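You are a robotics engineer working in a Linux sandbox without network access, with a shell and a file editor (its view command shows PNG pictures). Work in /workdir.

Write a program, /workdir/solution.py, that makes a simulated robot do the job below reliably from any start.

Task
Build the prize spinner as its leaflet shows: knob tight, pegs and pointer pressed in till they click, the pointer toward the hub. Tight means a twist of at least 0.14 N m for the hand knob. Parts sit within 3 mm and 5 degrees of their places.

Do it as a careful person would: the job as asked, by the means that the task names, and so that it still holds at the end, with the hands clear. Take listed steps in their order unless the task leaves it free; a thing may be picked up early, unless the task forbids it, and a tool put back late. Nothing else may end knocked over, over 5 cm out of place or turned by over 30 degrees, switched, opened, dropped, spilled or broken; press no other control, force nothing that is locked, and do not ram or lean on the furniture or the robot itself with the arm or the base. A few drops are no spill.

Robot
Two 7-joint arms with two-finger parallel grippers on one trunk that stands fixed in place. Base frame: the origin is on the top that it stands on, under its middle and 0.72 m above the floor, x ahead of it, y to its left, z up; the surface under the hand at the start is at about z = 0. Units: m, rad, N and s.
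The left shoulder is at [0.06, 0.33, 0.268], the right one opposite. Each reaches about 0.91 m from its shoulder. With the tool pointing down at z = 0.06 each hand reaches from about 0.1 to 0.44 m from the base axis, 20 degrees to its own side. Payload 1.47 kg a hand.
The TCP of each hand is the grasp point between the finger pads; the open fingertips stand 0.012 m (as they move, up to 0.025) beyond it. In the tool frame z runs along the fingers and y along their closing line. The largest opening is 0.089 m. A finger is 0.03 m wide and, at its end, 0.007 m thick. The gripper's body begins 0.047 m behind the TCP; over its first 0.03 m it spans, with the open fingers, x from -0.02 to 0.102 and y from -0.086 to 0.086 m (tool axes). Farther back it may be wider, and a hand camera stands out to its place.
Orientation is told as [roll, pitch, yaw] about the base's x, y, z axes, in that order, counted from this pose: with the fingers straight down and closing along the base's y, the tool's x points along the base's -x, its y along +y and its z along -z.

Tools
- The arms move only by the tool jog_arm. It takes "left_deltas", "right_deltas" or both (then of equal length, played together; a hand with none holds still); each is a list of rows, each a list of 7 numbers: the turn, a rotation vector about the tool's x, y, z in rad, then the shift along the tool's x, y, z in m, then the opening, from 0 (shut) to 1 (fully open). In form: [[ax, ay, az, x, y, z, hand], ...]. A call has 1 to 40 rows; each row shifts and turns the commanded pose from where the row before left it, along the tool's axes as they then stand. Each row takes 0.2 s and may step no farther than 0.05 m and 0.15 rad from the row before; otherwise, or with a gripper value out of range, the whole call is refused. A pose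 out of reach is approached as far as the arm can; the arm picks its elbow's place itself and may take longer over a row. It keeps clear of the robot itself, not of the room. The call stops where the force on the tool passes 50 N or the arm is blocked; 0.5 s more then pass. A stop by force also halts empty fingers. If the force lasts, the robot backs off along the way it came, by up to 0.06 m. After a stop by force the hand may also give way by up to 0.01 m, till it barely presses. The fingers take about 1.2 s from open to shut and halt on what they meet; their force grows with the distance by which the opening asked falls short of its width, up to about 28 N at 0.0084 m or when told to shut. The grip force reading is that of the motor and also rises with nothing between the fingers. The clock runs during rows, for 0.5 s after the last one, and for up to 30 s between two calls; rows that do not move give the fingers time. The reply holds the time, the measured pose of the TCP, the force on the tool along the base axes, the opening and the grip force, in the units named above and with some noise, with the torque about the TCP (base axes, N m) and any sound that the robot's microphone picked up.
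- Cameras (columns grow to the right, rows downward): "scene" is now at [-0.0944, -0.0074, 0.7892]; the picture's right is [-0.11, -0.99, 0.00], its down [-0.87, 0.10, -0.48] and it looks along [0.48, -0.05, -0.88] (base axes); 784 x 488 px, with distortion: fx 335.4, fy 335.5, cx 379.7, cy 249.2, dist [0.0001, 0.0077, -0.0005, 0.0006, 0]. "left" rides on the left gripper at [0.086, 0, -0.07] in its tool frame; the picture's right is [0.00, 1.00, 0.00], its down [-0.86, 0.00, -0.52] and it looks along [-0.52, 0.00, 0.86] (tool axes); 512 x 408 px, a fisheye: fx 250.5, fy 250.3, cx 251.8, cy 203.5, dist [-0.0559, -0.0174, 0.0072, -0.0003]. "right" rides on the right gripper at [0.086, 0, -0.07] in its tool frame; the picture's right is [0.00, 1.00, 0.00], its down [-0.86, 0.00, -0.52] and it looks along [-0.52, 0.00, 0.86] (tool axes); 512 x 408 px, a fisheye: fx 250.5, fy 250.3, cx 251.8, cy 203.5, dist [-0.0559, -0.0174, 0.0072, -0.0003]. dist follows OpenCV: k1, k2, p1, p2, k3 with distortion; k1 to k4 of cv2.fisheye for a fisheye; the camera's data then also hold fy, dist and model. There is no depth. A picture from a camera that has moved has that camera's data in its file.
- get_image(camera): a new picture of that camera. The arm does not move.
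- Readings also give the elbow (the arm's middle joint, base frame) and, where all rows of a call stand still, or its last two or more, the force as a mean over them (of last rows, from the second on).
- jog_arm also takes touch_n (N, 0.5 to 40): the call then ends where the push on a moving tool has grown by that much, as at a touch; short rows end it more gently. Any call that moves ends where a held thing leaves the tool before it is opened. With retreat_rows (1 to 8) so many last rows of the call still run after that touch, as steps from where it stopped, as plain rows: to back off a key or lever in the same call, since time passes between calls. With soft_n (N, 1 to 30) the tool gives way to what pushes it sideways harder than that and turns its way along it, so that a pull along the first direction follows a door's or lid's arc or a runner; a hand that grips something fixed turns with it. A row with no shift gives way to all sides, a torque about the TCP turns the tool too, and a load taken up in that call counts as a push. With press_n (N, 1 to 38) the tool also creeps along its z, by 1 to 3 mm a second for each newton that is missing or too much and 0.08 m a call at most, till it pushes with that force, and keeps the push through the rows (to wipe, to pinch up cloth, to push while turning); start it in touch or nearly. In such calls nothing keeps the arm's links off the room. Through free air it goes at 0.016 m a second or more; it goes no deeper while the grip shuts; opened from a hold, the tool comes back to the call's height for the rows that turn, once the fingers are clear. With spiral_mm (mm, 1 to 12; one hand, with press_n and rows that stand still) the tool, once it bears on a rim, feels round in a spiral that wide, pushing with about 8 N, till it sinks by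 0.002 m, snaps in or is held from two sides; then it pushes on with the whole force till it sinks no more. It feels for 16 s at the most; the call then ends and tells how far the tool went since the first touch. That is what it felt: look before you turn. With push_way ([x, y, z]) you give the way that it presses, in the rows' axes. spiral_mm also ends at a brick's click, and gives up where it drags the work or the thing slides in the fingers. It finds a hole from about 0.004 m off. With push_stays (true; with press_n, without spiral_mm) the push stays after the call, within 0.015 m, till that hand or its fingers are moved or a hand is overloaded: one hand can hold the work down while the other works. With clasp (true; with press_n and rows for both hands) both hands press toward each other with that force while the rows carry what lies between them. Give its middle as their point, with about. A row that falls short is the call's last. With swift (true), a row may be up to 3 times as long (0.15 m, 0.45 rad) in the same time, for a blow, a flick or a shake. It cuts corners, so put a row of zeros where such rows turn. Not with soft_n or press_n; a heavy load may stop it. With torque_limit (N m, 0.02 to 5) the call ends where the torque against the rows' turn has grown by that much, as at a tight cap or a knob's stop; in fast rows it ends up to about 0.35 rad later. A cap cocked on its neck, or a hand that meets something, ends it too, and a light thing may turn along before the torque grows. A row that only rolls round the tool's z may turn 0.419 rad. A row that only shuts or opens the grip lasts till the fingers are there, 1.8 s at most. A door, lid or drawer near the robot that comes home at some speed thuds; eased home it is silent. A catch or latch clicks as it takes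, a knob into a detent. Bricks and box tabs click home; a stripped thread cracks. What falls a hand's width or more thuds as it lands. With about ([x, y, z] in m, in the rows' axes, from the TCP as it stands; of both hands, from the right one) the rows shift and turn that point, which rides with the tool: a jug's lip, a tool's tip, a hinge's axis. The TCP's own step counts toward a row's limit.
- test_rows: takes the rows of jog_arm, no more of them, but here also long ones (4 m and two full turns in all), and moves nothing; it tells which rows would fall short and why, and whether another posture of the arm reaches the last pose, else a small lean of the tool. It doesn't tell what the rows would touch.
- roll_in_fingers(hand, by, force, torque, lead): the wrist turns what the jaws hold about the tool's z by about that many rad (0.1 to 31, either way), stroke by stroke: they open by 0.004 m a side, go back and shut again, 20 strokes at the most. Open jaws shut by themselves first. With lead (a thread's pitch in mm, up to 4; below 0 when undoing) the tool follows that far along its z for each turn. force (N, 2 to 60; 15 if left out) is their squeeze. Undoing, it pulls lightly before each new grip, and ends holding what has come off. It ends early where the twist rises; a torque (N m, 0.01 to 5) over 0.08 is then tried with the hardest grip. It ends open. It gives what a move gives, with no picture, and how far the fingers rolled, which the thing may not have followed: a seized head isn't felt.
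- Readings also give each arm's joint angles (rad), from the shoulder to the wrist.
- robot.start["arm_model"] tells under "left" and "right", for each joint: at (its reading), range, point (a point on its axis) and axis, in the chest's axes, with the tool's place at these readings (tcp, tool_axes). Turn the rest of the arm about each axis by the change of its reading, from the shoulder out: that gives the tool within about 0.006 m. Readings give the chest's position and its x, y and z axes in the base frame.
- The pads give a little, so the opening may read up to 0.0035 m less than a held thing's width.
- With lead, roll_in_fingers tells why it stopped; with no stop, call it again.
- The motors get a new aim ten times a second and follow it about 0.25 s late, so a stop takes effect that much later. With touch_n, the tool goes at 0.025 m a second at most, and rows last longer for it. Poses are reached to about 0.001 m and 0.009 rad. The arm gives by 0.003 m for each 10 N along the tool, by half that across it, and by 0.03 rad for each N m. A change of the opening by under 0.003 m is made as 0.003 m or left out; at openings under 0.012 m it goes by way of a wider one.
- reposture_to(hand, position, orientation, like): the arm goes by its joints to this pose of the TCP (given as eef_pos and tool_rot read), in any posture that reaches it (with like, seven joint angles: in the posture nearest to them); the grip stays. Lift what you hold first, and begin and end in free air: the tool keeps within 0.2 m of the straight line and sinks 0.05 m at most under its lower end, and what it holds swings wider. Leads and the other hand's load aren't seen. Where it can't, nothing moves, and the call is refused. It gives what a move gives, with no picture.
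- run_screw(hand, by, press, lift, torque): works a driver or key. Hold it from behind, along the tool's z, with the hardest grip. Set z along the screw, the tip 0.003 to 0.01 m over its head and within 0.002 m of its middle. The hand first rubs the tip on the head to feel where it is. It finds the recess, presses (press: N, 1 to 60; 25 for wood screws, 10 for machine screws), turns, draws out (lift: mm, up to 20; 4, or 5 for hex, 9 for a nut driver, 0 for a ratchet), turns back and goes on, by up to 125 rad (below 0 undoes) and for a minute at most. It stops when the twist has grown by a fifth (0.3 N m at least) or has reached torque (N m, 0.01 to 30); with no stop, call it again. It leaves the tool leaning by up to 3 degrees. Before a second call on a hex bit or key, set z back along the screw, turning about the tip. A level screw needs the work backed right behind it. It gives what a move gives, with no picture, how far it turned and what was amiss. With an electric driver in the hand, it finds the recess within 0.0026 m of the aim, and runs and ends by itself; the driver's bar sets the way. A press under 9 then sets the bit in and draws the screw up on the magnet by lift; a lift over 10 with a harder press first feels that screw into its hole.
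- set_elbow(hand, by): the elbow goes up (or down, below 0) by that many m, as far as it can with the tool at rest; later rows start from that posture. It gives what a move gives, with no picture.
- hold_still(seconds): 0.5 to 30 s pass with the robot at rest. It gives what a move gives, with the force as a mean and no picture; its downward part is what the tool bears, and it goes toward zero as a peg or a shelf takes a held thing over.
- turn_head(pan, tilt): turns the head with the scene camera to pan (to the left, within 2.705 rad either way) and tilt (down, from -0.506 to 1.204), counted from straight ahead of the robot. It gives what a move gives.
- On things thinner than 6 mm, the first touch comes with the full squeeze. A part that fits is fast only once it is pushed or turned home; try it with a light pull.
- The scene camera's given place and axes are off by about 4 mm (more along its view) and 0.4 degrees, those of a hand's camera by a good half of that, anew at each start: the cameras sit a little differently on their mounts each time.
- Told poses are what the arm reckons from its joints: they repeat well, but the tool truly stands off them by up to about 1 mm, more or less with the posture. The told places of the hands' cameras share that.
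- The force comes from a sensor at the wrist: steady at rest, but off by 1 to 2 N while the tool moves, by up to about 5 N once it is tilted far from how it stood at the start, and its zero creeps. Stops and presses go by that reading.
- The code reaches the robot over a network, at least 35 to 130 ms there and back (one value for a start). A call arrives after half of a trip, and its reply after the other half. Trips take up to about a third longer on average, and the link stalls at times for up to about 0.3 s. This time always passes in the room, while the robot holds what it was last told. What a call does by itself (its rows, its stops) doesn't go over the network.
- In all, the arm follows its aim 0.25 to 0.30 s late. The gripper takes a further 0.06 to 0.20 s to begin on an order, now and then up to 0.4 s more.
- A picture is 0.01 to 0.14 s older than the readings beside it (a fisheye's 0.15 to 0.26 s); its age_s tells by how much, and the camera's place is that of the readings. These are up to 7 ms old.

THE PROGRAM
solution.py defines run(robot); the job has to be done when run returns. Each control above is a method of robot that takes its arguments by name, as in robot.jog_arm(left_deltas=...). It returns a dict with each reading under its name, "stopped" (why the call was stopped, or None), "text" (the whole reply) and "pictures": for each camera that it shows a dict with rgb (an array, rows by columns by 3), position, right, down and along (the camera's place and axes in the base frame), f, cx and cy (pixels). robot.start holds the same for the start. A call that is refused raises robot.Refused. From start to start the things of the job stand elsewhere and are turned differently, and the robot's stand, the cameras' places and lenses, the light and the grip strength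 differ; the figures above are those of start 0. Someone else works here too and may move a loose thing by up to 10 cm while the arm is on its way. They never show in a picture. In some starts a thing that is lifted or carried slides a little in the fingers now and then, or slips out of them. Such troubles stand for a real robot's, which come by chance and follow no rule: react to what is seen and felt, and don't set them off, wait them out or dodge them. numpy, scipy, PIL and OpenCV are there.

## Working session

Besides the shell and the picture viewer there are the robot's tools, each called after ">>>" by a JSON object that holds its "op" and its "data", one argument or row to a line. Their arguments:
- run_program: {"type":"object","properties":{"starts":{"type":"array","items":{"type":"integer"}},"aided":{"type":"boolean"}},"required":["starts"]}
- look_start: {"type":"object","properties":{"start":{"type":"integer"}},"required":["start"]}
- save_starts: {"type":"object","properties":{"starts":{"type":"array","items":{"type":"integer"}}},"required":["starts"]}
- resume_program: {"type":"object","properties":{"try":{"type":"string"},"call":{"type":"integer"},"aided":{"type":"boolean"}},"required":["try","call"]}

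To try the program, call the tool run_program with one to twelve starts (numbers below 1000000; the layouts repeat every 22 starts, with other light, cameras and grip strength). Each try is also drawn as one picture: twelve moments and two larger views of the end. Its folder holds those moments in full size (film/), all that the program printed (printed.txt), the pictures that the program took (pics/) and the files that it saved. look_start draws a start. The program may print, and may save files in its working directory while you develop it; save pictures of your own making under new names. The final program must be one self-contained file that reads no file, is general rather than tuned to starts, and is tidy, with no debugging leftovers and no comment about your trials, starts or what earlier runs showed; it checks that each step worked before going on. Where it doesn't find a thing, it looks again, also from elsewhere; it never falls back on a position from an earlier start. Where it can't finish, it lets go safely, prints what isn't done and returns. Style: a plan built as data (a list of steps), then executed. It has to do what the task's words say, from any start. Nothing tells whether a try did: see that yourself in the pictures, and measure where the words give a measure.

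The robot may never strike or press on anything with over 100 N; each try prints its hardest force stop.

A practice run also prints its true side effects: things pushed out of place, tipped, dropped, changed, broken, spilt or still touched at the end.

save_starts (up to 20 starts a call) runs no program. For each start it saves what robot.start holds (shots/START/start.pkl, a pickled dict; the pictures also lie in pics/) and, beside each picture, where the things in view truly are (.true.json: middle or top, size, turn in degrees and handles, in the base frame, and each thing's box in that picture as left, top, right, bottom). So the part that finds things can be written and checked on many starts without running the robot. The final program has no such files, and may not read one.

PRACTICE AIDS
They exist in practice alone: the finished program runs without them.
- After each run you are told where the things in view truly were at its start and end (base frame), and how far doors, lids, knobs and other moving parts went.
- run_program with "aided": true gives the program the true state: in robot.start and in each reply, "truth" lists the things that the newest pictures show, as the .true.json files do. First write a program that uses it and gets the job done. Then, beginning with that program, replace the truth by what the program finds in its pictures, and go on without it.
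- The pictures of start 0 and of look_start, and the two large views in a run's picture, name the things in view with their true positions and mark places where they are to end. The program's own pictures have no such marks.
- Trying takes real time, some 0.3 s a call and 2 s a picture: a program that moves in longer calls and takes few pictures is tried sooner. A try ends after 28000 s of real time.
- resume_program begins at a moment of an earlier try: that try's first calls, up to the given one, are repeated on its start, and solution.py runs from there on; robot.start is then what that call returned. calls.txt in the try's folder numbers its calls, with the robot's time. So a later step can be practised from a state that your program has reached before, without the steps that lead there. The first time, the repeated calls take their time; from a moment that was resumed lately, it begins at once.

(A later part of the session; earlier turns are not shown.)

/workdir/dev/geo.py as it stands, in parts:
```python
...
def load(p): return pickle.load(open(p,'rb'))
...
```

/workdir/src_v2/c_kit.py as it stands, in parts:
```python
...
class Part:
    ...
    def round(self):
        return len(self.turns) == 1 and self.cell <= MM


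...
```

```bash
cd /workdir && for s in 0 2 3; do echo "#### $s"; D='T look|^ follow|^ search|^ near|^ gripped|centred|^ rolled|roll_in' python3 dev/sum.py runs/038_start$s 'put the collar' 'press in peg 1' | cut -c1-300; done
```

```text
#### 0
== put the collar on the axle (call 12, look 6, t 16)
 hold collar [-0.33 -0.00 -0.06] [0. -0.86 -0.] sup 0.68 53
 hold collar [-0.51 -0.00 -0.11] [-0. 1.33 -0.] sup 0.83 49
   > #0(-0.2,0.3)-1.5/-0.6 #0(-0.,0.2)-2.4/-0.2 #0(-0.1,-0.)-3.4/-0.4
 lowered to [0.07 -0.03 1.36] [0.3 0.6 -0.1]
 seated collar [-0.11 -0.30 -0.12] 1.0
== put the bearing on the axle (call 36, look 11, t 46)
 hold bearing [-0.32 0. -0.06] [0. 0.76 -0.] sup 0.82 54
 hold bearing [0.16 -0. 0.03] [-0. -1.23 -0.] sup 0.94 46
   > #0(-0.4,-0.2)-1.7/0.2 #0(-0.3,0.1)-2.8/0.3 #0(-0.4,0.)-3.9/0.1
 lowered to [-0.38 0.00 15.88] [0.3 0.9 -0.7]
 seated bearing [0.00 0.20 -2.22] 0.84
== put the wheel on the axle (call 60, look 16, t 74)
 hold wheel [0.26 -0.02 0.00] [-0.01 -0.00 2.33] sup 0.94 181
 ~ 69 jog_arm ['heard: thud', 'stopped in row 5 (left hand): the held thing left the tool; the commanded pose is now the measured one']
put the wheel on the axle: the wheel slipped out of the fingers
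 hold wheel [0.10 0.00 -0.00] [-0.01 0.00 -0.97] sup 0.94 181
 hold wheel [-0.06 0.00 0.00] [0.03 -0.00 -0.03] sup 0.94 181
   > #0(-0.4,-0.4)1.3/3.9 #1(-0.5,-0.2)1./4.1 #2(-0.2,-0.4)1.3/3.7 #3(0.4,-0.)1./4.2 #4(-0.4,-0.3)0.8/4.1 #5(0.4,-0.2)1.5/3.8 #6(-0.4,0.7)-0.8/-0.5 #6(-0.5,0.6)-1.9/-1.0 #6(-0.4,0.6)-2.9/-0.3 #6(-0.5,0.5)-4.5/-0.3
 lowered to [-0.48 0.76 24.09] [0.1 0.5 -1.9]
 seated wheel [-0.22 -0.08 0.80] 0.96
== set up the right camera (call 110, look 26, t 140)
 calibrate right [1.25 0.70 -0.15] [0.04 0.25 -0.02] [279.23 -83.86 59.85] 0.10 0.13
== put the washer on the axle (call 119, look 30, t 155)
 hold washer [0.31 0. -0.00] [0. 1.15 0.] sup 0.74 50
 hold washer [0.20 0. -0.00] [0. 1.19 -0.] sup 0.79 50
   > #0(-0.1,0.2)-1.1/-0.1 #0(-0.2,0.3)-2.2/0.4 #0(-0.2,0.3)-3.7/0.1
 lowered to [-0.10 0.35 51.32] [0.2 -0.3 -0.1]
 seated washer [0.16 0.15 -0.56] 0.93
== screw the knob tight (call 147, look 36, t 190)
 hold knob [1.20 -0. -0.00] [-0. 2.15 -0.] sup 0.80 42
 hold knob [0.14 -0. -0.00] [-0. -0.86 -0.] sup 0.79 42
 knob touch [0.05 -0.33 62.22] [-1.1 -0.5 0.1]
 knob start [-0.48 -0.39 61.12] [-1.8 -1.7 5.7] [-0.03 0.08 0.04]
   > t0.0/0.7 t0.0/-2.3
 resync right [-0.27 0.69 -1.8] [0.00 -0.00 0.00]
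 twist 0.18 140.89 -0.03
 twist 0.28 140.31 -0.03
 seated knob [-0.16 0.07 0.27] 0.81
#### 2
== put the collar on the axle (call 12, look 6, t 16)
 resync left [-1.21 1.04 -1.] [-0.00 -0.00 0.00]
 hold collar [-0.32 0.00 -0.06] [-0. -1.24 -0.] sup 0.89 44
 hold collar [-0.01 0. -0.00] [0. 0.45 -0.] sup 0.90 43
   > #0(0.5,-0.8)0.2/3.7 #1(-0.4,0.4)-1.8/0.1 #1(-0.1,0.2)-3.1/0.0
 lowered to [-0.40 0.44 1.30] [0.4 0.2 0.3]
 seated collar [-0.33 0.01 -1.69] 1.0
== put the bearing on the axle (call 37, look 11, t 50)
 hold bearing [-0.54 0.00 -0.11] [0. 0.08 0.] sup 0.81 54
 hold bearing [-0.05 0. -0.01] [-0. -0.74 -0.] sup 0.83 54
   > #0(0.3,0.1)-0.2/1.9 #1(0.,0.2)-1./0.0 #1(0.2,0.2)-2.2/0.0 #1(0.1,0.1)-3.4/0.0
 lowered to [-0.23 0.08 15.36] [0. 0.2 0.1]
 seated bearing [-0.08 0.19 -0.97] 0.86
== put the wheel on the axle (call 62, look 16, t 81)
 hold wheel [-0.25 -0.10 -0.00] [-0.18 -0.03 0.92] sup 0.95 182
 hold wheel [-0.02 -0.10 -0.00] [-0.03 0.02 0.00] sup 0.95 182
   > #0(-0.2,-0.1)-0.8/0.0 #0(-0.2,-0.2)-2.8/0.1 #0(-0.,0.2)-3.4/0.0
 lowered to [0.28 0.31 24.42] [0. 0.3 -1.5]
 seated wheel [-0.30 -0.14 0.89] 0.98
== set up the right camera (call 85, look 20, t 110)
 calibrate right [-0.83 0.65 1.84] [0.05 -0.10 -0.13] [298.56 -92.25 59.75] 0.11 0.20
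== put the washer on the axle (call 94, look 24, t 125)
 hold washer [0.58 -0. 0.00] [0. 1.40 0.] sup 0.74 50
 hold washer [0.17 0. -0.00] [0. 0.66 0.] sup 0.92 50
   > #0(0.3,0.1)-0./1.4 #0(0.1,-0.)-0.4/2.0 #1(-0.3,0.1)-1.6/-0.5 #1(0.,-0.)-3./-0.2
 lowered to [0.07 0.00 50.67] [0.4 0.1 -0.5]
 seated washer [0.08 -0.20 -0.52] 0.94
== screw the knob tight (call 123, look 30, t 162)
 hold knob [0.97 0. 0.00] [-0. 2.39 0.] sup 0.78 42
 hold knob [0.12 -0. -0.00] [0. -1.09 -0.] sup 0.83 42
 knob touch [0.25 0.59 61.06] [0.9 2. -1.2]
 knob start [-0.18 0.58 60.96] [-1.3 0.4 3.1] [-0.03 0.01 0.02]
   > t0.0/0.5 t0.0/-3.3
 twist 0.18 153.38 -0.01
 seated knob [-0.29 -0.09 -0.44] 0.84
#### 3
== put the collar on the axle (call 12, look 6, t 16)
 hold collar [-0.39 0.00 -0.07] [-0. 0.25 0.] sup 0.68 57
 hold collar [0.03 -0. 0.00] [0. -0.51 0.] sup 0.83 55
   > #0(0.,0.3)-1.3/0.2 #0(0.1,-0.)-2.7/0.5 #0(0.2,-0.1)-3.7/0.5
 lowered to [0.20 -0.00 2.07] [0.4 -0.2 -0.1]
 seated collar [-0.31 -0.01 -1.73] 0.75
== put the bearing on the axle (call 36, look 11, t 49)
 hold bearing [-0.33 0. -0.07] [-0. -0.11 -0.] sup 0.74 50
 hold bearing [0.05 -0. 0.01] [-0. -1.05 0.] sup 0.89 50
   > #0(0.2,-0.)-0.9/0.2 #0(0.4,0.1)-1.8/0.0 #0(0.1,-0.)-3.1/0.0
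 lowered to [0.46 -0.12 15.64] [0. -0.4 -0.1]
 seated bearing [0.03 -0.20 -1.42] 0.63
== put the wheel on the axle (call 60, look 16, t 80)
 hold wheel [-0.53 0.07 -0.00] [-0.00 0.24 3.89] sup 0.92 183
 hold wheel [-0.00 0.09 -0.00] [-0.07 0.10 -0.01] sup 0.93 183
   > #0(0.1,-0.4)1./3.3 #1(-0.1,-0.1)0.9/4.2 #2(-0.3,-0.3)-1.3/-0.2 #2(-0.3,-0.4)-1.8/0.0 #2(-0.2,-0.4)-3.7/-0.3
 lowered to [0.00 -0.85 25.09] [0. -0.3 -1.6]
 seated wheel [-0.27 -0.07 0.82] 0.93
== set up the right camera (call 85, look 20, t 111)
 calibrate right [1.19 1.52 -3.24] [-0.09 0.07 -0.05] [273.43 -71.96 59.02] 0.16 0.31
== put the washer on the axle (call 94, look 24, t 126)
 hold washer [0.46 0. -0.00] [0. 2.14 -0.] sup 0.71 50
 hold washer [0.11 0. -0.00] [0. 0.77 -0.] sup 0.70 50
   > #0(-0.1,0.6)-1.6/0.2 #0(-0.1,0.5)-2.8/0.0 #0(0.,0.2)-4./0.0
 lowered to [-0.39 0.22 51.83] [0.1 -0.2 0.2]
 seated washer [-0.13 -0.11 -0.17] 0.89
== screw the knob tight (call 118, look 29, t 157)
 hold knob [0.24 0. -0.00] [-0. 1.38 0.] sup 0.77 42
 hold knob [0.00 0. -0.] [0. -0.06 0.] sup 0.55 42
 knob touch [0.05 -0.25 61.25] [0.2 -0.3 0.2]
 knob start [-0.14 -0.33 61.25] [-2.3 -2.1 5.9] [0.01 0.05 0.03]
   > t0.0/0.2 t0.0/-2.8
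 resync right [0.22 0.16 -1.92] [-0.00 -0.00 -0.00]
 twist 0.22 159.11 0.0
 seated knob [-0.03 0.07 -0.21] 0.58
```

```bash
cd /workdir && for s in 1 3; do echo "#### $s"; K='^==.*(press|look)|^ try|^press|^turn|   >|socket' python3 dev/sum.py runs/038_start$s 'press in peg 1' | cut -c1-260; done
```

```text
#### 1
== press in peg 1 (call 160, look 34, t 354)
 try 0 aim 0.00 at 0.71 out 0.59 F 2.9 | 66.1/5.6 <slope 0.07>
 try 1 aim -0.18 at -0.02 out 0.19 F 0.4 | 65.6/2.0 64.7/3.2 64.4/4.4 64.0/5.9 63.9/6.5 63.5/8.8 <slope 0.27> 62.6/9.1 61.9/11.3 SNAP w58.7/4.2
== turn the wheel on after peg 1 (call 194, look 39, t 399)
== press in peg 2 (call 198, look 40, t 404)
 try 0 aim -0.01 at -0.58 out 0.72 F 3.0 | 66.7/4.9 66.3/7.3 <slope 0.07>
 try 1 aim -0.20 at 0.08 out 0.91 F 3.9 | 66.4/5.7 66.3/7.8 <slope 0.05>
 try 2 aim 0.02 at 0.16 out 0.49 F 3.7 | 66.4/5.6 66.3/7.6 <slope 0.08>
 try 3 aim 0.25 at 0.55 out 0.28 F 0.4 | 65.8/2.2 65.1/3.6 65.0/4.5 64.6/6.1 64.0/8.0 <slope 0.30> 63.4/7.9 62.2/10.5 w59.9/4.6 SNAP 59.5/7.1
== turn the wheel on after peg 2 (call 247, look 46, t 466)
== press in peg 3 (call 251, look 47, t 471)
 try 0 aim 0.21 at 0.75 out 0.71 F 1.6 | 65.4/2.1 64.8/2.7 64.4/4.5 64.0/6.4 63.7/7.0 <slope 0.29> 62.5/8.4 61.7/10.1 61.2/12.5 SNAP w57.8/4.5
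== turn the wheel on after peg 3 (call 276, look 50, t 505)
== press in peg 4 (call 280, look 51, t 510)
 try 0 aim 0.37 at 0.31 out -0.75 F 1.1 | 67.0/1.7 66.7/3.6 65.9/4.8 65.4/7.0 <slope 0.32> 65.2/7.2 64.0/8.9 62.8/9.4 62.3/11.0 SNAP w59.4/5.7
== turn the wheel on after peg 4 (call 306, look 54, t 546)
== press in peg 5 (call 310, look 55, t 551)
 try 0 aim 0.35 at 0.23 out 0.68 F 3.2 | 65.7/4.9 65.6/7.1 <slope 0.05>
 try 1 aim 0.17 at 0.41 out -0.40 F 2.1 | 66.1/4.1 65.8/4.0 65.4/5.2 64.8/6.3 64.1/7.0 <slope 0.50> 63.6/8.4 62.6/9.2 62.1/10.8 SNAP w59.2/5.4
== turn the wheel on after peg 5 (call 343, look 59, t 593)
== press in peg 6 (call 347, look 60, t 598)
 try 0 aim 0.36 at 0.27 out -0.64 F 2.0 | 65.8/4.0 65.8/4.3 65.3/5.5 65.0/7.5 <slope 0.22> 64.4/9.3 62.8/9.6 62.2/11.2 SNAP w59.8/5.2
== turn the wheel on after peg 6 (call 371, look 63, t 629)
== press in peg 7 (call 375, look 64, t 634)
 try 0 aim 0.35 at 0.53 out 0.92 F 2.6 | 66.3/2.5 66.2/4.6 66.0/7.2 <slope 0.06>
 try 1 aim 0.17 at 0.21 out -0.60 F 1.7 | 66.8/2.8 66.6/5.0 66.2/6.9 66.1/7.3 <slope 0.15>
 try 2 aim 0.38 at 0.55 out 0.30 F 2.8 | 66.2/4.8 66.1/6.7 <slope 0.05>
 try 3 aim 0.61 at 0.79 out 0.91 F 2.3 | 65.9/2.7 65.7/4.6 65.6/6.8 65.5/9.9 <slope 0.06>
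 try 4 aim -0.14 at 0.06 out -0.66 F 1.9 | 66.1/3.6 65.6/4.7 65.6/4.7 65.3/6.3 65.1/8.0 <slope 0.23> 63.7/9.4 63.4/9.6 62.0/10.0 61.3/11.7 SNAP w57.5/4.7
== turn the wheel on after peg 7 (call 438, look 71, t 713)
== press in peg 8 (call 442, look 72, t 718)
 try 0 aim 0.31 at 0.27 out -0.99 F 2.0 | 66.1/3.2 66.1/3.2 65.8/5.3 65.4/6.5 64.5/6.8 64.3/8.8 <slope 0.31> 63.6/9.9 62.5/10.4 w61.5/9.2 61.3/11.6 SNAP w58.2/4.5
== turn the wheel on after peg 8 (call 475, look 78, t 764)
== press in the pointer (call 479, look 79, t 769)
 socket [270.66 -72.12 37.20] -1.96 1.0 28
   > #0(-0.2,0.5)-0.8/-0.3 #0(0.2,0.6)-1.3/2.3 #1(0.5,0.6)-1.2/2.0 #2(0.3,0.4)-1.2/1.3 #2(0.1,0.3)-3.7/-0.6 32.7/-0.1 30.2/-0.1 29.1/-0.2 26.6/-0.1 26.1/1.4 26.3/4.6 26.2/8.8 90.9/-0.2 89.2/0.7 89.1/3.8 89.1/5.4 89.0/9.8 88.9/11.5 88.8/14.3 SNAP 87.8/15.5
== look the spinner over (call 522, look 83, t 819)
== clear the hand away (call 525, look 84, t 823)
#### 3
== press in peg 1 (call 156, look 34, t 356)
 try 0 aim 0.00 at 0.41 out 0.29 F 2.9 | 65.1/4.1 64.9/6.9 64.9/6.6 64.7/9.0 <slope 0.10>
 try 1 aim -0.18 at 0.08 out 0.56 F 1.5 | 64.2/2.2 63.7/3.7 63.5/5.0 63.0/6.5 62.8/7.0 <slope 0.29> 61.5/8.2 60.8/9.2 60.1/12.2 SNAP w56.7/3.2
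== turn the wheel on after peg 1 (call 193, look 39, t 404)
== press in peg 2 (call 197, look 40, t 409)
 try 0 aim 0.05 at -0.33 out -0.11 F 1.9 | 65.2/4.3 65.1/6.4 <slope 0.04>
 try 1 aim -0.13 at 0.06 out 0.63 F 2.5 | 64.9/4.4 64.8/6.7 <slope 0.05>
 try 2 aim 0.08 at 0.50 out 0.57 F 2.3 | 65.0/4.5 64.8/6.8 <slope 0.07>
 try 3 aim 0.32 at 0.50 out -0.23 F 1.7 | 64.7/3.6 63.9/3.8 63.5/5.5 63.1/7.0 <slope 0.41> 62.9/7.6 61.5/8.0 61.0/10.5 w58.5/5.8 SNAP 57.9/6.9
== turn the wheel on after peg 2 (call 246, look 46, t 472)
== press in peg 3 (call 250, look 47, t 477)
 try 0 aim 0.23 at 0.22 out 0.76 F 2.4 | 65.0/4.7 64.9/6.6 <slope 0.07>
 try 1 aim 0.05 at -0.05 out 0.78 F 3.0 | 65.0/4.9 64.9/7.1 <slope 0.07>
 try 2 aim 0.26 at -0.49 out -0.24 F 2.2 | 64.3/2.4 63.4/3.9 63.2/4.6 62.8/6.7 62.3/8.6 <slope 0.32> 61.4/9.3 60.7/10.9 SNAP w58.0/4.5
== turn the wheel on after peg 3 (call 290, look 52, t 532)
== press in peg 4 (call 294, look 53, t 538)
 try 0 aim 0.03 at 0.02 out 0.45 F 2.3 | 64.7/4.8 64.6/4.5 64.5/6.7 64.4/8.8 <slope 0.08>
 try 1 aim -0.16 at -0.23 out 0.71 F 2.3 | 64.7/4.4 64.7/6.4 <slope 0.07>
 try 2 aim 0.06 at 0.02 out -0.26 F 2.1 | 64.1/2.5 63.7/3.5 63.0/5.7 63.0/5.6 62.6/7.4 <slope 0.31> 61.5/8.3 61.0/9.5 60.4/11.2 SNAP w57.0/5.5
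== turn the wheel on after peg 4 (call 337, look 58, t 592)
== press in peg 5 (call 341, look 59, t 598)
 try 0 aim 0.02 at 0.35 out 0.57 F 2.4 | 64.6/4.3 64.7/4.0 64.8/6.2 <slope -0.03>
 try 1 aim -0.16 at -0.05 out -0.40 F 2.3 | 64.4/3.7 63.9/3.8 63.6/5.3 63.4/5.8 63.3/7.6 <slope 0.32> 62.3/9.2 61.1/9.6 60.7/10.9 SNAP w57.5/5.8
== turn the wheel on after peg 5 (call 375, look 63, t 644)
== press in peg 6 (call 379, look 64, t 649)
 try 0 aim 0.01 at -0.40 out 0.43 F 2.5 | 64.9/4.6 <slope 0.05>
 try 1 aim -0.17 at -0.80 out 0.36 F 0.6 | 65.1/2.5 65.0/4.3 64.9/5.8 <slope 0.06>
 try 2 aim 0.04 at -0.08 out -0.44 F 1.9 | 65.0/2.6 64.4/3.9 63.6/5.5 63.4/6.3 63.1/7.4 <slope 0.39> 62.6/9.3 61.2/10.2 w60.5/8.2 60.3/10.8 SNAP w57.6/3.6
== turn the wheel on after peg 6 (call 421, look 69, t 706)
== press in peg 7 (call 425, look 70, t 712)
 try 0 aim -0.00 at 0.78 out 0.35 F 2.9 | 65.1/4.9 64.9/6.8 <slope 0.08>
 try 1 aim -0.19 at -0.11 out 0.83 F 3.0 | 65.1/4.9 65.0/7.1 <slope 0.05>
 try 2 aim 0.03 at -0.03 out -0.29 F 2.6 | 65.0/4.2 64.9/6.2 <slope 0.05>
 try 3 aim 0.26 at 0.73 out 0.48 F 3.2 | 64.8/5.5 <slope 0.04>
 try 4 aim -0.50 at -0.25 out 0.13 F 3.0 | 65.1/5.0 65.0/7.3 <slope 0.07>
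 try 5 aim 0.47 at 0.90 out -1.00 F 1.5 | 64.0/3.2 63.9/3.3 63.7/5.0 62.9/6.3 62.7/7.0 <slope 0.32> 61.7/8.0 61.2/9.4 60.6/11.6 SNAP w56.8/3.7
== turn the wheel on after peg 7 (call 489, look 78, t 792)
== press in peg 8 (call 493, look 79, t 798)
 try 0 aim 0.12 at 0.66 out -0.48 F 1.5 | 65.1/2.7 64.6/4.3 64.2/4.4 63.7/5.9 63.6/6.5 62.8/8.3 <slope 0.40> 62.3/9.5 60.9/10.0 60.0/12.1 SNAP w56.7/4.9
== turn the wheel on after peg 8 (call 525, look 85, t 842)
== press in the pointer (call 529, look 86, t 848)
press in the pointer: the wheel is not to be seen on the axle
press in the pointer: the wheel is not to be seen on the axle
press in the pointer: the wheel is not to be seen on the axle
press in the pointer: the wheel is not to be seen on the axle
 socket [273.25 -72.02 36.02] -0.91 1.0 28
   > #0(0.1,0.2)-1.8/0.0 #0(0.1,0.3)-2.9/0.2 #0(-0.1,0.2)-4.2/0.3 30.6/0.3 28.2/0.0 27.7/0.0 26.4/-0.2 25.2/1.7 25.1/4.7 25.0/8.5 89.5/0.1 88.3/1.8 88.3/4.6 88.2/8.1 88.1/9.5 88.0/13.3 88.0/15.2 SNAP 86.8/17.3
== look the spinner over (call 594, look 98, t 940)
== clear the hand away (call 597, look 99, t 944)
```

```bash
cd /workdir && python3 dev/sum.py runs/038_start0 'press in peg 5' | cut -c1-260 | head -60; echo; echo '#### 2'; python3 dev/sum.py runs/038_start2 'press in peg 5' | cut -c1-260 | head -24
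```

```text
== press in peg 5 (call 341, look 62, t 581)
 T look 62 [224, -224, 86] [('peg', 223, -228, 29, 0)]
 near peg [(([222.9, -227.4, 14.]), 1.0)]
 gripped 0.01 [0.50 0.36 0.39]
 T look 63 [225, -223, 52] [('peg', 223, -228, 29, 0)]
 centred by 0.45
 ~ 350 jog_arm ['heard: thud', 'stopped in row 4 (right hand): the held thing left the tool; the commanded pose is now the measured one']
press in peg 5: the peg slipped out of the fingers
 T look 64 [280, -54, 210] []
 follow [279.67 -83.96 59.86] yaw -179.93 tilt 0.02 sup 0.95 166
 survey 0 False hole 1.00 24 peg 0.27 37 [[0.20 0.06 -0.08]]
 survey 1 False hole 1.00 24 peg 0.06 37 [[0.13 0.07 0.21]]
 survey 2 False hole 1.00 24 peg 0.09 38 [[0.21 0.03 0.24]]
 survey 3 True hole 0.40 24 peg 0.97 36 [[0.21 0.22 -0.11]]
 survey 4 True hole 0.48 24 peg 0.88 36 [[0.16 0.32 -0.25]]
 survey 5 True hole 0.47 24 peg 1.00 36 [[0.15 0.36 -0.24]]
 survey 6 True hole 0.44 24 peg 1.00 36 [[0.17 0.38 -0.16]]
 survey 7 False hole 1.00 24 peg 0.28 37 [[0.27 0.05 -0.06]]
 plinth yaw -0.37
 T look 65 [286, -402, 85] [('peg', 281, -403, 29, 0)]
 near peg [(([281.8, -402.5, 14.]), 1.0)]
 gripped 0.01 [0.21 0.31 -0.20]
 T look 66 [286, -401, 51] [('peg', 281, -403, 29, 0)]
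 centred by -0.26
 T look 67 [310, -155, 128] [('peg', 311, -159, 107, 3)]
 hold peg [-0.18 0. -0.03] [0. 0.09 -0.] sup 0.85 40
 follow [279.12 -84.29 59.85] yaw -179.75 tilt 0.01 sup 0.86 47
 rim [0.03 -0.05 0.00] sup 1.00 24
 try 0 aim 0.03 at 0.37 out -0.01 F 1.1 | 65.7/3.0 65.6/5.0 <slope 0.06>
 T look 68 [309, -155, 129] [('peg', 311, -159, 107, 3)]
 hold peg [0.01 -0. 0.00] [-0. 0.00 0.] sup 0.84 37
 follow [278.57 -84.18 59.84] yaw 178.93 tilt 0.04 sup 0.86 49
 rim [-0.04 0.07 -0.00] sup 1.00 24
 try 1 aim -0.15 at -0.16 out -0.48 F 1.7 | 65.5/3.3 65.0/3.1 64.5/4.5 64.1/5.1 63.4/6.7 63.2/7.4 <slope 0.52> 62.0/8.6 61.5/10.2 SNAP w58.4/3.9
== turn the wheel on after peg 5 (call 386, look 69, t 638)
 T look 69 [349, -114, 159] []
 follow [279.17 -83.95 59.83] yaw -135.85 tilt 0.02 sup 0.93 107
== press in peg 6 (call 390, look 70, t 644)
 T look 70 [285, -225, 85] [('peg', 283, -229, 29, 0)]
 near peg [(([282.8, -228.2, 14.]), 1.0)]
 gripped 0.01 [-0.25 0.69 -0.00]
 T look 71 [285, -224, 51] [('peg', 282, -228, 29, 0)]
 centred by -0.25
 T look 72 [307, -156, 128] [('peg', 309, -159, 107, 3)]
 hold peg [-0.73 -0.00 -0.14] [-0. -0.50 0.] sup 0.85 57
 follow [278.98 -83.96 59.88] yaw -135.88 tilt 0.06 sup 0.89 49
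 rim [-0.01 -0.07 -0.00] sup 1.00 24
 try 0 aim -0.00 at 0.26 out 0.34 F 0.3 | 65.8/2.2 65.5/3.8 65.5/6.1 <slope 0.07>
 T look 73 [308, -156, 129] [('peg', 309, -160, 107, 1)]
 hold peg [-0.03 -0. -0.00] [0. 0.51 0.] sup 0.77 58
 follow [278.58 -83.67 59.88] yaw -138.54 tilt 0.03 sup 0.81 52
 rim [0.05 -0.13 0.00] sup 1.00 24
 try 1 aim -0.19 at 0.10 out -0.36 F 2.5 | 65.8/2.7 65.5/6.8 <slope 0.07>
 T look 74 [304, -157, 128] [('peg', 305, -161, 106, 1)]
 hold peg [0.78 0.00 0.15] [-0. 2.03 -0.] sup 0.78 59
 follow [278.46 -83.89 59.87] yaw -136.22 tilt 0.04 sup 0.91 49
 rim [-0.03 -0.14 -0.00] sup 1.00 24
 try 2 aim 0.03 at 0.04 out 0.01 F 1.0 | 65.5/2.8 65.3/4.8 65.1/6.7 65.1/6.8 64.9/9.1 <slope 0.10>
 T look 75 [306, -157, 130] [('peg', 308, -160, 108, 0)]
 hold peg [0.68 0.00 0.11] [-0. 2.31 0.] sup 0.80 33

#### 2
== press in peg 5 (call 365, look 62, t 623)
 T look 62 [307, -410, 86] [('peg', 303, -411, 29, 0)]
 near peg [(([302.7, -410.9, 14.]), 1.0)]
 gripped 0.01 [-0.23 0.17 0.09]
 T look 63 [306, -410, 51] [('peg', 303, -411, 29, 0)]
 centred by -0.23
 ~ 374 jog_arm ['stopped in row 7 (right hand): the held thing left the tool; the commanded pose is now the measured one']
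press in peg 5: the peg slipped out of the fingers
 T look 64 [302, -61, 210] []
 follow [299.34 -91.50 59.71] yaw -179.99 tilt 0.01 sup 0.93 167
 survey 0 False hole 1.00 24 peg 0.24 37 [[0.12 0.09 -0.28]]
 survey 1 False hole 1.00 24 peg 0.04 37 [[0.06 0.67 -0.56]]
 survey 2 False hole 1.00 24 peg 0.05 37 [[0.26 0.07 0.19]]
 survey 3 True hole 0.41 24 peg 1.00 36 [[0.22 0.25 -0.14]]
 survey 4 True hole 0.45 24 peg 0.92 36 [[0.19 0.29 -0.15]]
 survey 5 True hole 0.47 24 peg 1.00 36 [[0.18 0.27 -0.17]]
 survey 6 True hole 0.49 24 peg 1.00 36 [[0.17 0.36 -0.28]]
 survey 7 False hole 1.00 24 peg 0.25 37 [[0.28 0.04 -0.16]]
 plinth yaw -0.62
 T look 65 [244, -234, 86] [('peg', 243, -237, 29, 0)]
 near peg [(([243.2, -236.7, 14.]), 1.0)]
 gripped 0.01 [-0.04 -0.22 -0.40]
 T look 66 [245, -234, 51] [('peg', 243, -237, 29, 0)]
 centred by -0.30
```

```bash
cd /workdir && python3 dev/sum.py runs/038_start0 'put the wheel' 'set up the right' | cut -c1-260 | head -40; sed -n 60,72p runs/038_start0/calls.txt | cut -c1-700
```

```text
== put the wheel on the axle (call 60, look 16, t 74)
 T look 16 [405, 268, 84] [('wheel', 405, 268, 26, 0)]
 near wheel [(([405.4, 268.5, 12.5]), 0.97)]
 gripped 0.03 [-0.12 -0.15 0.54]
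 T look 17 [405, 268, 50] [('wheel', 405, 268, 26, 0)]
 centred by 0.21
 hold wheel [0.26 -0.02 0.00] [-0.01 -0.00 2.33] sup 0.94 181
 ~ 69 jog_arm ['heard: thud', 'stopped in row 5 (left hand): the held thing left the tool; the commanded pose is now the measured one']
put the wheel on the axle: the wheel slipped out of the fingers
 T look 18 [307, -95, 210] []
 follow [279.70 -83.77 35.40] yaw -0.17 tilt 0.21 sup 0.95 162
 T look 19 [348, 292, 199] []
 search wheel [(([371.8, 205.9, 12.]), 0.98)]
 T look 20 [372, 207, 84] []
 near wheel []
 T look 21 [401, 213, 200] []
 search wheel [(([302.4, 276.9, 12.2]), 0.99)]
 T look 22 [303, 277, 84] [('wheel', 303, 278, 26, 0)]
 near wheel [(([303. , 277.8, 12.5]), 0.94)]
 gripped 0.03 [0.38 -0.04 0.64]
 T look 23 [303, 278, 50] [('wheel', 303, 278, 26, 0)]
 centred by 0.01
 hold wheel [0.10 0.00 -0.00] [-0.01 0.00 -0.97] sup 0.94 181
 T look 24 [280, 46, 189] [('wheel', 279, 45, 166, 0)]
 follow [281.28 -84.74 34.80] yaw -0.16 tilt 0.07 sup 1.00 45
 hold wheel [-0.06 0.00 0.00] [0.03 -0.00 -0.03] sup 0.94 181
   > #0(-0.4,-0.4)1.3/3.9 #1(-0.5,-0.2)1./4.1 #2(-0.2,-0.4)1.3/3.7 #3(0.4,-0.)1./4.2 #4(-0.4,-0.3)0.8/4.1 #5(0.4,-0.2)1.5/3.8 #6(-0.4,0.7)-0.8/-0.5 #6(-0.5,0.6)-1.9/-1.0 #6(-0.4,0.6)-2.9/-0.3 #6(-0.5,0.5)-4.5/-0.3
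 lowered to [-0.48 0.76 24.09] [0.1 0.5 -1.9]
 T look 25 [280, -83, 160] []
 follow [279.69 -83.83 58.63] yaw -0.18 tilt 0.05 sup 0.97 215
 seated wheel [-0.22 -0.08 0.80] 0.96
60 75.0 s get_image
61 77.6 s jog_arm
62 78.7 s jog_arm
63 79.2 s get_image
64 80.1 s jog_arm
65 82.5 s jog_arm
66 84.0 s jog_arm
67 84.5 s get_image
68 86.1 s jog_arm
69 87.5 s jog_arm
70 88.7 s jog_arm
71 91.2 s jog_arm
72 91.7 s get_image
```

```bash
cd /workdir && cat > dev/x6.py <<'E'
import pickle,glob,sys,numpy as np
run=sys.argv[1]; a,b=int(sys.argv[2]),int(sys.argv[3]); last=None
for f in sorted(glob.glob(run+'/look*.pkl'))[a:b]:
    p,r,tr=pickle.load(open(f,'rb'))
    if not tr: continue
    s=[(t['name'].split()[-1],*np.round(np.array(t['centre'])*1000).astype(int).tolist(),t['tilt'],t['yaw']) for t in tr if 'peg' in t['name'] and not .07<t['centre'][2]<.0785]
    if s!=last: print(f[-17:-10],'%.0f'%r['t'],s)
    last=s
E
python3 dev/x6.py runs/038_start0 62 100; echo; python3 dev/x6.py runs/038_start2 62 84; cat start0/pics/*.true.json 2>/dev/null | head -5; ls shots/0/pics; python3 -c "
import json
for t in json.load(open('shots/0/pics/000_scene.true.json'))['things'] if isinstance(json.load(open('shots/0/pics/000_scene.true.json')),dict) else json.load(open('shots/0/pics/000_scene.true.json')): print({k:v for k,v in t.items() if k!='box'})
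"
```

```text
look062 586 [('peg', 223, -228, 29, 0, -1.0), ('peg', 221, -402, 29, 0, -1.0), ('peg', 283, -229, 29, 0, -1.0), ('peg', 281, -403, 29, 0, -1.0)]
look064 597 [('peg', 236, -219, 37, 0, -2.0), ('peg', 221, -402, 29, 0, -1.0), ('peg', 283, -229, 29, 0, -1.0), ('peg', 281, -403, 29, 0, -1.0)]
look067 613 [('peg', 236, -219, 37, 0, -2.0), ('peg', 221, -402, 29, 0, -1.0), ('peg', 283, -229, 29, 0, -1.0), ('peg', 311, -159, 107, 3, 96.0)]
look069 644 [('peg', 236, -219, 37, 0, -2.0), ('peg', 221, -402, 29, 0, -1.0), ('peg', 283, -229, 29, 0, -1.0)]
look071 654 [('peg', 236, -219, 37, 0, -2.0), ('peg', 221, -402, 29, 0, -1.0), ('peg', 282, -228, 29, 0, 0.0)]
look072 659 [('peg', 236, -219, 37, 0, -2.0), ('peg', 221, -402, 29, 0, -1.0), ('peg', 309, -159, 107, 3, 76.0)]
look073 669 [('peg', 236, -219, 37, 0, -2.0), ('peg', 221, -402, 29, 0, -1.0), ('peg', 309, -160, 107, 1, 74.0)]
look074 678 [('peg', 236, -219, 37, 0, -2.0), ('peg', 221, -402, 29, 0, -1.0), ('peg', 305, -161, 106, 1, 70.0)]
look075 690 [('peg', 236, -219, 37, 0, -2.0), ('peg', 221, -402, 29, 0, -1.0), ('peg', 308, -160, 108, 0, 68.0)]
look076 700 [('peg', 236, -219, 37, 0, -2.0), ('peg', 221, -402, 29, 0, -1.0), ('peg', 311, -159, 107, 3, 70.0)]
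look077 709 [('peg', 236, -219, 37, 0, -2.0), ('peg', 221, -402, 29, 0, -1.0), ('peg', 307, -161, 107, 2, 67.0)]
look078 721 [('peg', 236, -219, 37, 0, -2.0), ('peg', 221, -402, 29, 0, -1.0), ('peg', 303, -162, 107, 2, 64.0)]
look079 743 [('peg', 236, -219, 37, 0, -2.0), ('peg', 221, -402, 29, 0, -1.0)]
look082 757 [('peg', 237, -220, 37, 0, -3.0), ('peg', 221, -402, 29, 0, -1.0)]
look083 762 [('peg', 310, -163, 114, 2, 41.0), ('peg', 221, -402, 29, 0, -1.0)]
look084 839 [('peg', 236, -215, 37, 0, -4.0), ('peg', 221, -402, 29, 0, -1.0)]
look087 852 [('peg', 310, -162, 115, 2, 39.0), ('peg', 221, -402, 29, 0, -1.0)]
look088 930 [('peg', 238, -210, 37, 0, -5.0), ('peg', 221, -402, 29, 0, -1.0)]
look091 944 [('peg', 309, -162, 114, 2, 37.0), ('peg', 221, -402, 29, 0, -1.0)]
look092 1024 [('peg', 249, -191, 18, 90, 175.0), ('peg', 221, -402, 29, 0, -1.0)]
look097 1046 [('peg', 249, -191, 18, 90, 175.0), ('peg', 308, -160, 106, 3, 99.0)]
look098 1056 [('peg', 249, -191, 18, 90, 175.0), ('peg', 309, -159, 106, 2, 99.0)]
look099 1066 [('peg', 249, -191, 18, 90, 175.0), ('peg', 311, -159, 106, 1, 101.0)]

look062 630 [('peg', 243, -237, 29, 0, 0.0), ('peg', 243, -411, 29, 0, 0.0), ('peg', 303, -237, 29, 0, 0.0), ('peg', 303, -411, 29, 0, 0.0)]
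look064 642 [('peg', 243, -237, 29, 0, 0.0), ('peg', 243, -411, 29, 0, 0.0), ('peg', 303, -237, 29, 0, 0.0), ('peg', 309, -335, 37, 0, 34.0)]
look067 657 [('peg', 330, -166, 106, 2, 22.0), ('peg', 243, -411, 29, 0, 0.0), ('peg', 303, -237, 29, 0, 0.0), ('peg', 309, -335, 37, 0, 34.0)]
look068 680 [('peg', 243, -411, 29, 0, 0.0), ('peg', 303, -237, 29, 0, 0.0), ('peg', 309, -335, 37, 0, 34.0)]
look071 696 [('peg', 243, -411, 29, 0, 0.0), ('peg', 329, -167, 106, 2, 57.0), ('peg', 309, -335, 37, 0, 34.0)]
look072 718 [('peg', 243, -411, 29, 0, 0.0), ('peg', 309, -335, 37, 0, 34.0)]
look076 738 [('peg', 243, -411, 29, 0, 0.0), ('peg', 330, -170, 114, 2, 111.0)]
look077 822 [('peg', 243, -411, 29, 0, 0.0), ('peg', 304, -335, 37, 0, 34.0)]
look080 838 [('peg', 243, -411, 29, 0, 0.0), ('peg', 330, -170, 114, 2, 112.0)]
look081 866 [('peg', 243, -411, 29, 0, 0.0), ('peg', 331, -170, 114, 2, 111.0)]
look082 956 [('peg', 243, -411, 29, 0, 0.0), ('peg', 309, -330, 37, 0, 33.0)]
000_left.json
000_left.png
000_left.true.json
000_right.json
000_right.png
000_right.true.json
000_scene.json
000_scene.png
000_scene.true.json
{'name': 'spinner plinth', 'centre': [0.304, -0.084, 0.055], 'size': [0.18, 0.23, 0.086], 'yaw': -91.0, 'tilt': 0, 'foot_top_z': [0.012, 0.098]}
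{'name': 'axle collar', 'centre': [0.233, 0.322, 0.019], 'size': [0.03, 0.03, 0.014], 'yaw': -91.0, 'tilt': 0, 'foot_top_z': [0.012, 0.026]}
{'name': 'thrust bearing', 'centre': [0.232, 0.247, 0.017], 'size': [0.024, 0.024, 0.009], 'yaw': -91.0, 'tilt': 0, 'foot_top_z': [0.012, 0.021]}
{'name': 'thick washer', 'centre': [0.366, -0.402, 0.022], 'size': [0.026, 0.026, 0.004], 'yaw': -91.0, 'tilt': 0, 'foot_top_z': [0.02, 0.024]}
{'name': 'painted wheel', 'centre': [0.405, 0.268, 0.026], 'size': [0.19, 0.19, 0.027], 'yaw': -91.0, 'tilt': 0, 'foot_top_z': [0.012, 0.039]}
{'name': 'wheel peg', 'centre': [0.222, -0.228, 0.029], 'size': [0.012, 0.012, 0.03], 'yaw': -1.0, 'tilt': 0, 'foot_top_z': [0.014, 0.044]}
{'name': 'wheel peg', 'centre': [0.222, -0.286, 0.029], 'size': [0.012, 0.012, 0.03], 'yaw': -1.0, 'tilt': 0, 'foot_top_z': [0.014, 0.044]}
{'name': 'wheel peg', 'centre': [0.221, -0.344, 0.029], 'size': [0.012, 0.012, 0.03], 'yaw': -1.0, 'tilt': 0, 'foot_top_z': [0.014, 0.044]}
{'name': 'wheel peg', 'centre': [0.221, -0.402, 0.029], 'size': [0.012, 0.012, 0.03], 'yaw': -1.0, 'tilt': 0, 'foot_top_z': [0.014, 0.044]}
{'name': 'wheel peg', 'centre': [0.282, -0.228, 0.029], 'size': [0.012, 0.012, 0.03], 'yaw': -1.0, 'tilt': 0, 'foot_top_z': [0.014, 0.044]}
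{'name': 'wheel peg', 'centre': [0.282, -0.286, 0.029], 'size': [0.012, 0.012, 0.03], 'yaw': -1.0, 'tilt': 0, 'foot_top_z': [0.014, 0.044]}
{'name': 'wheel peg', 'centre': [0.281, -0.344, 0.029], 'size': [0.012, 0.012, 0.03], 'yaw': -1.0, 'tilt': 0, 'foot_top_z': [0.014, 0.044]}
{'name': 'wheel peg', 'centre': [0.281, -0.402, 0.029], 'size': [0.012, 0.012, 0.03], 'yaw': -1.0, 'tilt': 0, 'foot_top_z': [0.014, 0.044]}
{'name': 'hand knob', 'centre': [0.367, -0.324, 0.023], 'size': [0.032, 0.032, 0.021], 'yaw': -1.0, 'tilt': 0, 'foot_top_z': [0.012, 0.033]}
{'name': 'wheel pointer', 'centre': [0.366, -0.244, 0.046], 'size': [0.022, 0.037, 0.064], 'yaw': -91.0, 'tilt': 0, 'foot_top_z': [0.014, 0.078]}
{'name': 'spinner board', 'centre': [0.344, -0.034, 0.013], 'size': [0.8, 0.32, 0.026], 'yaw': -91.0, 'tilt': 0, 'foot_top_z': [0.0, 0.026]}
```

View /workdir/start0/pics/000_scene.png

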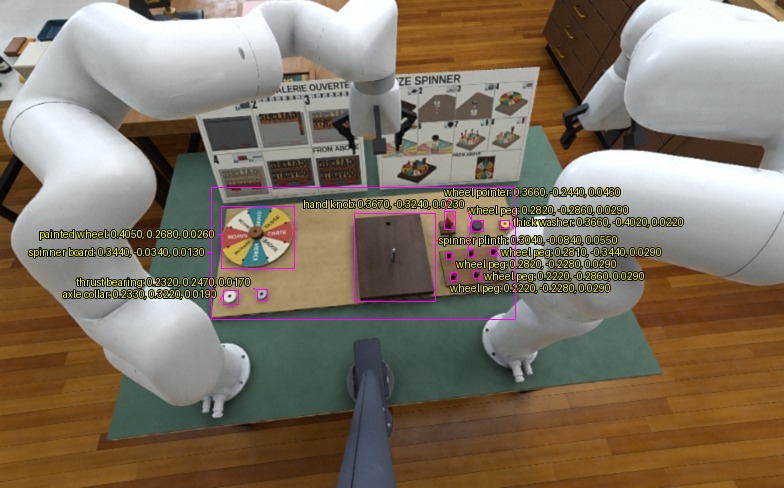

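```bash
cd /workdir && cat > dev/slide.py <<'E'
# slide.py run : how held things sit in the tool, by the truth, from look to look
import pickle,glob,sys,numpy as np
from scipy.spatial.transform import Rotation
for run in sys.argv[1:]:
  prev=None; out=[]
  for f in sorted(glob.glob(run+'/look*.pkl')):
    p,r,tr=pickle.load(open(f,'rb')); side='left' if 'left' in f.split('/')[-1] else 'right'
    if not tr or r[side+'_grip_force']<8: prev=None; continue
    R=Rotation.from_euler('xyz',r[side+'_tool_rot']).as_matrix()@np.diag([-1.,1,-1]); at=np.array(r[side+'_eef_pos'])
    t=min(tr,key=lambda t:np.linalg.norm(np.array(t['centre'])-at-R[:,2]*.02))
    d=(np.array(t['centre'])-at)@R*1000
    if np.linalg.norm(d)>45: continue
    name=t['name'].split()[-1]
    if prev and prev[0]==name:
        c=d-prev[1]
        if np.abs(c).max()>1.4: out.append('%s@%s %s tilt %d'%(name,f.split('look')[-1][:3],np.round(c,1),t['tilt']))
    prev=(name,d)
  print(run,out)
E
python3 dev/slide.py runs/038_start[0-3]
```

```text
runs/038_start0 []
runs/038_start1 ['peg@038 [-0.2  1.5 -0.5] tilt 1']
runs/038_start2 ['peg@153 [ 1.5 -0.2  0.3] tilt 2', 'peg@171 [-0.9 -0.5  3.2] tilt 2']
runs/038_start3 []
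```

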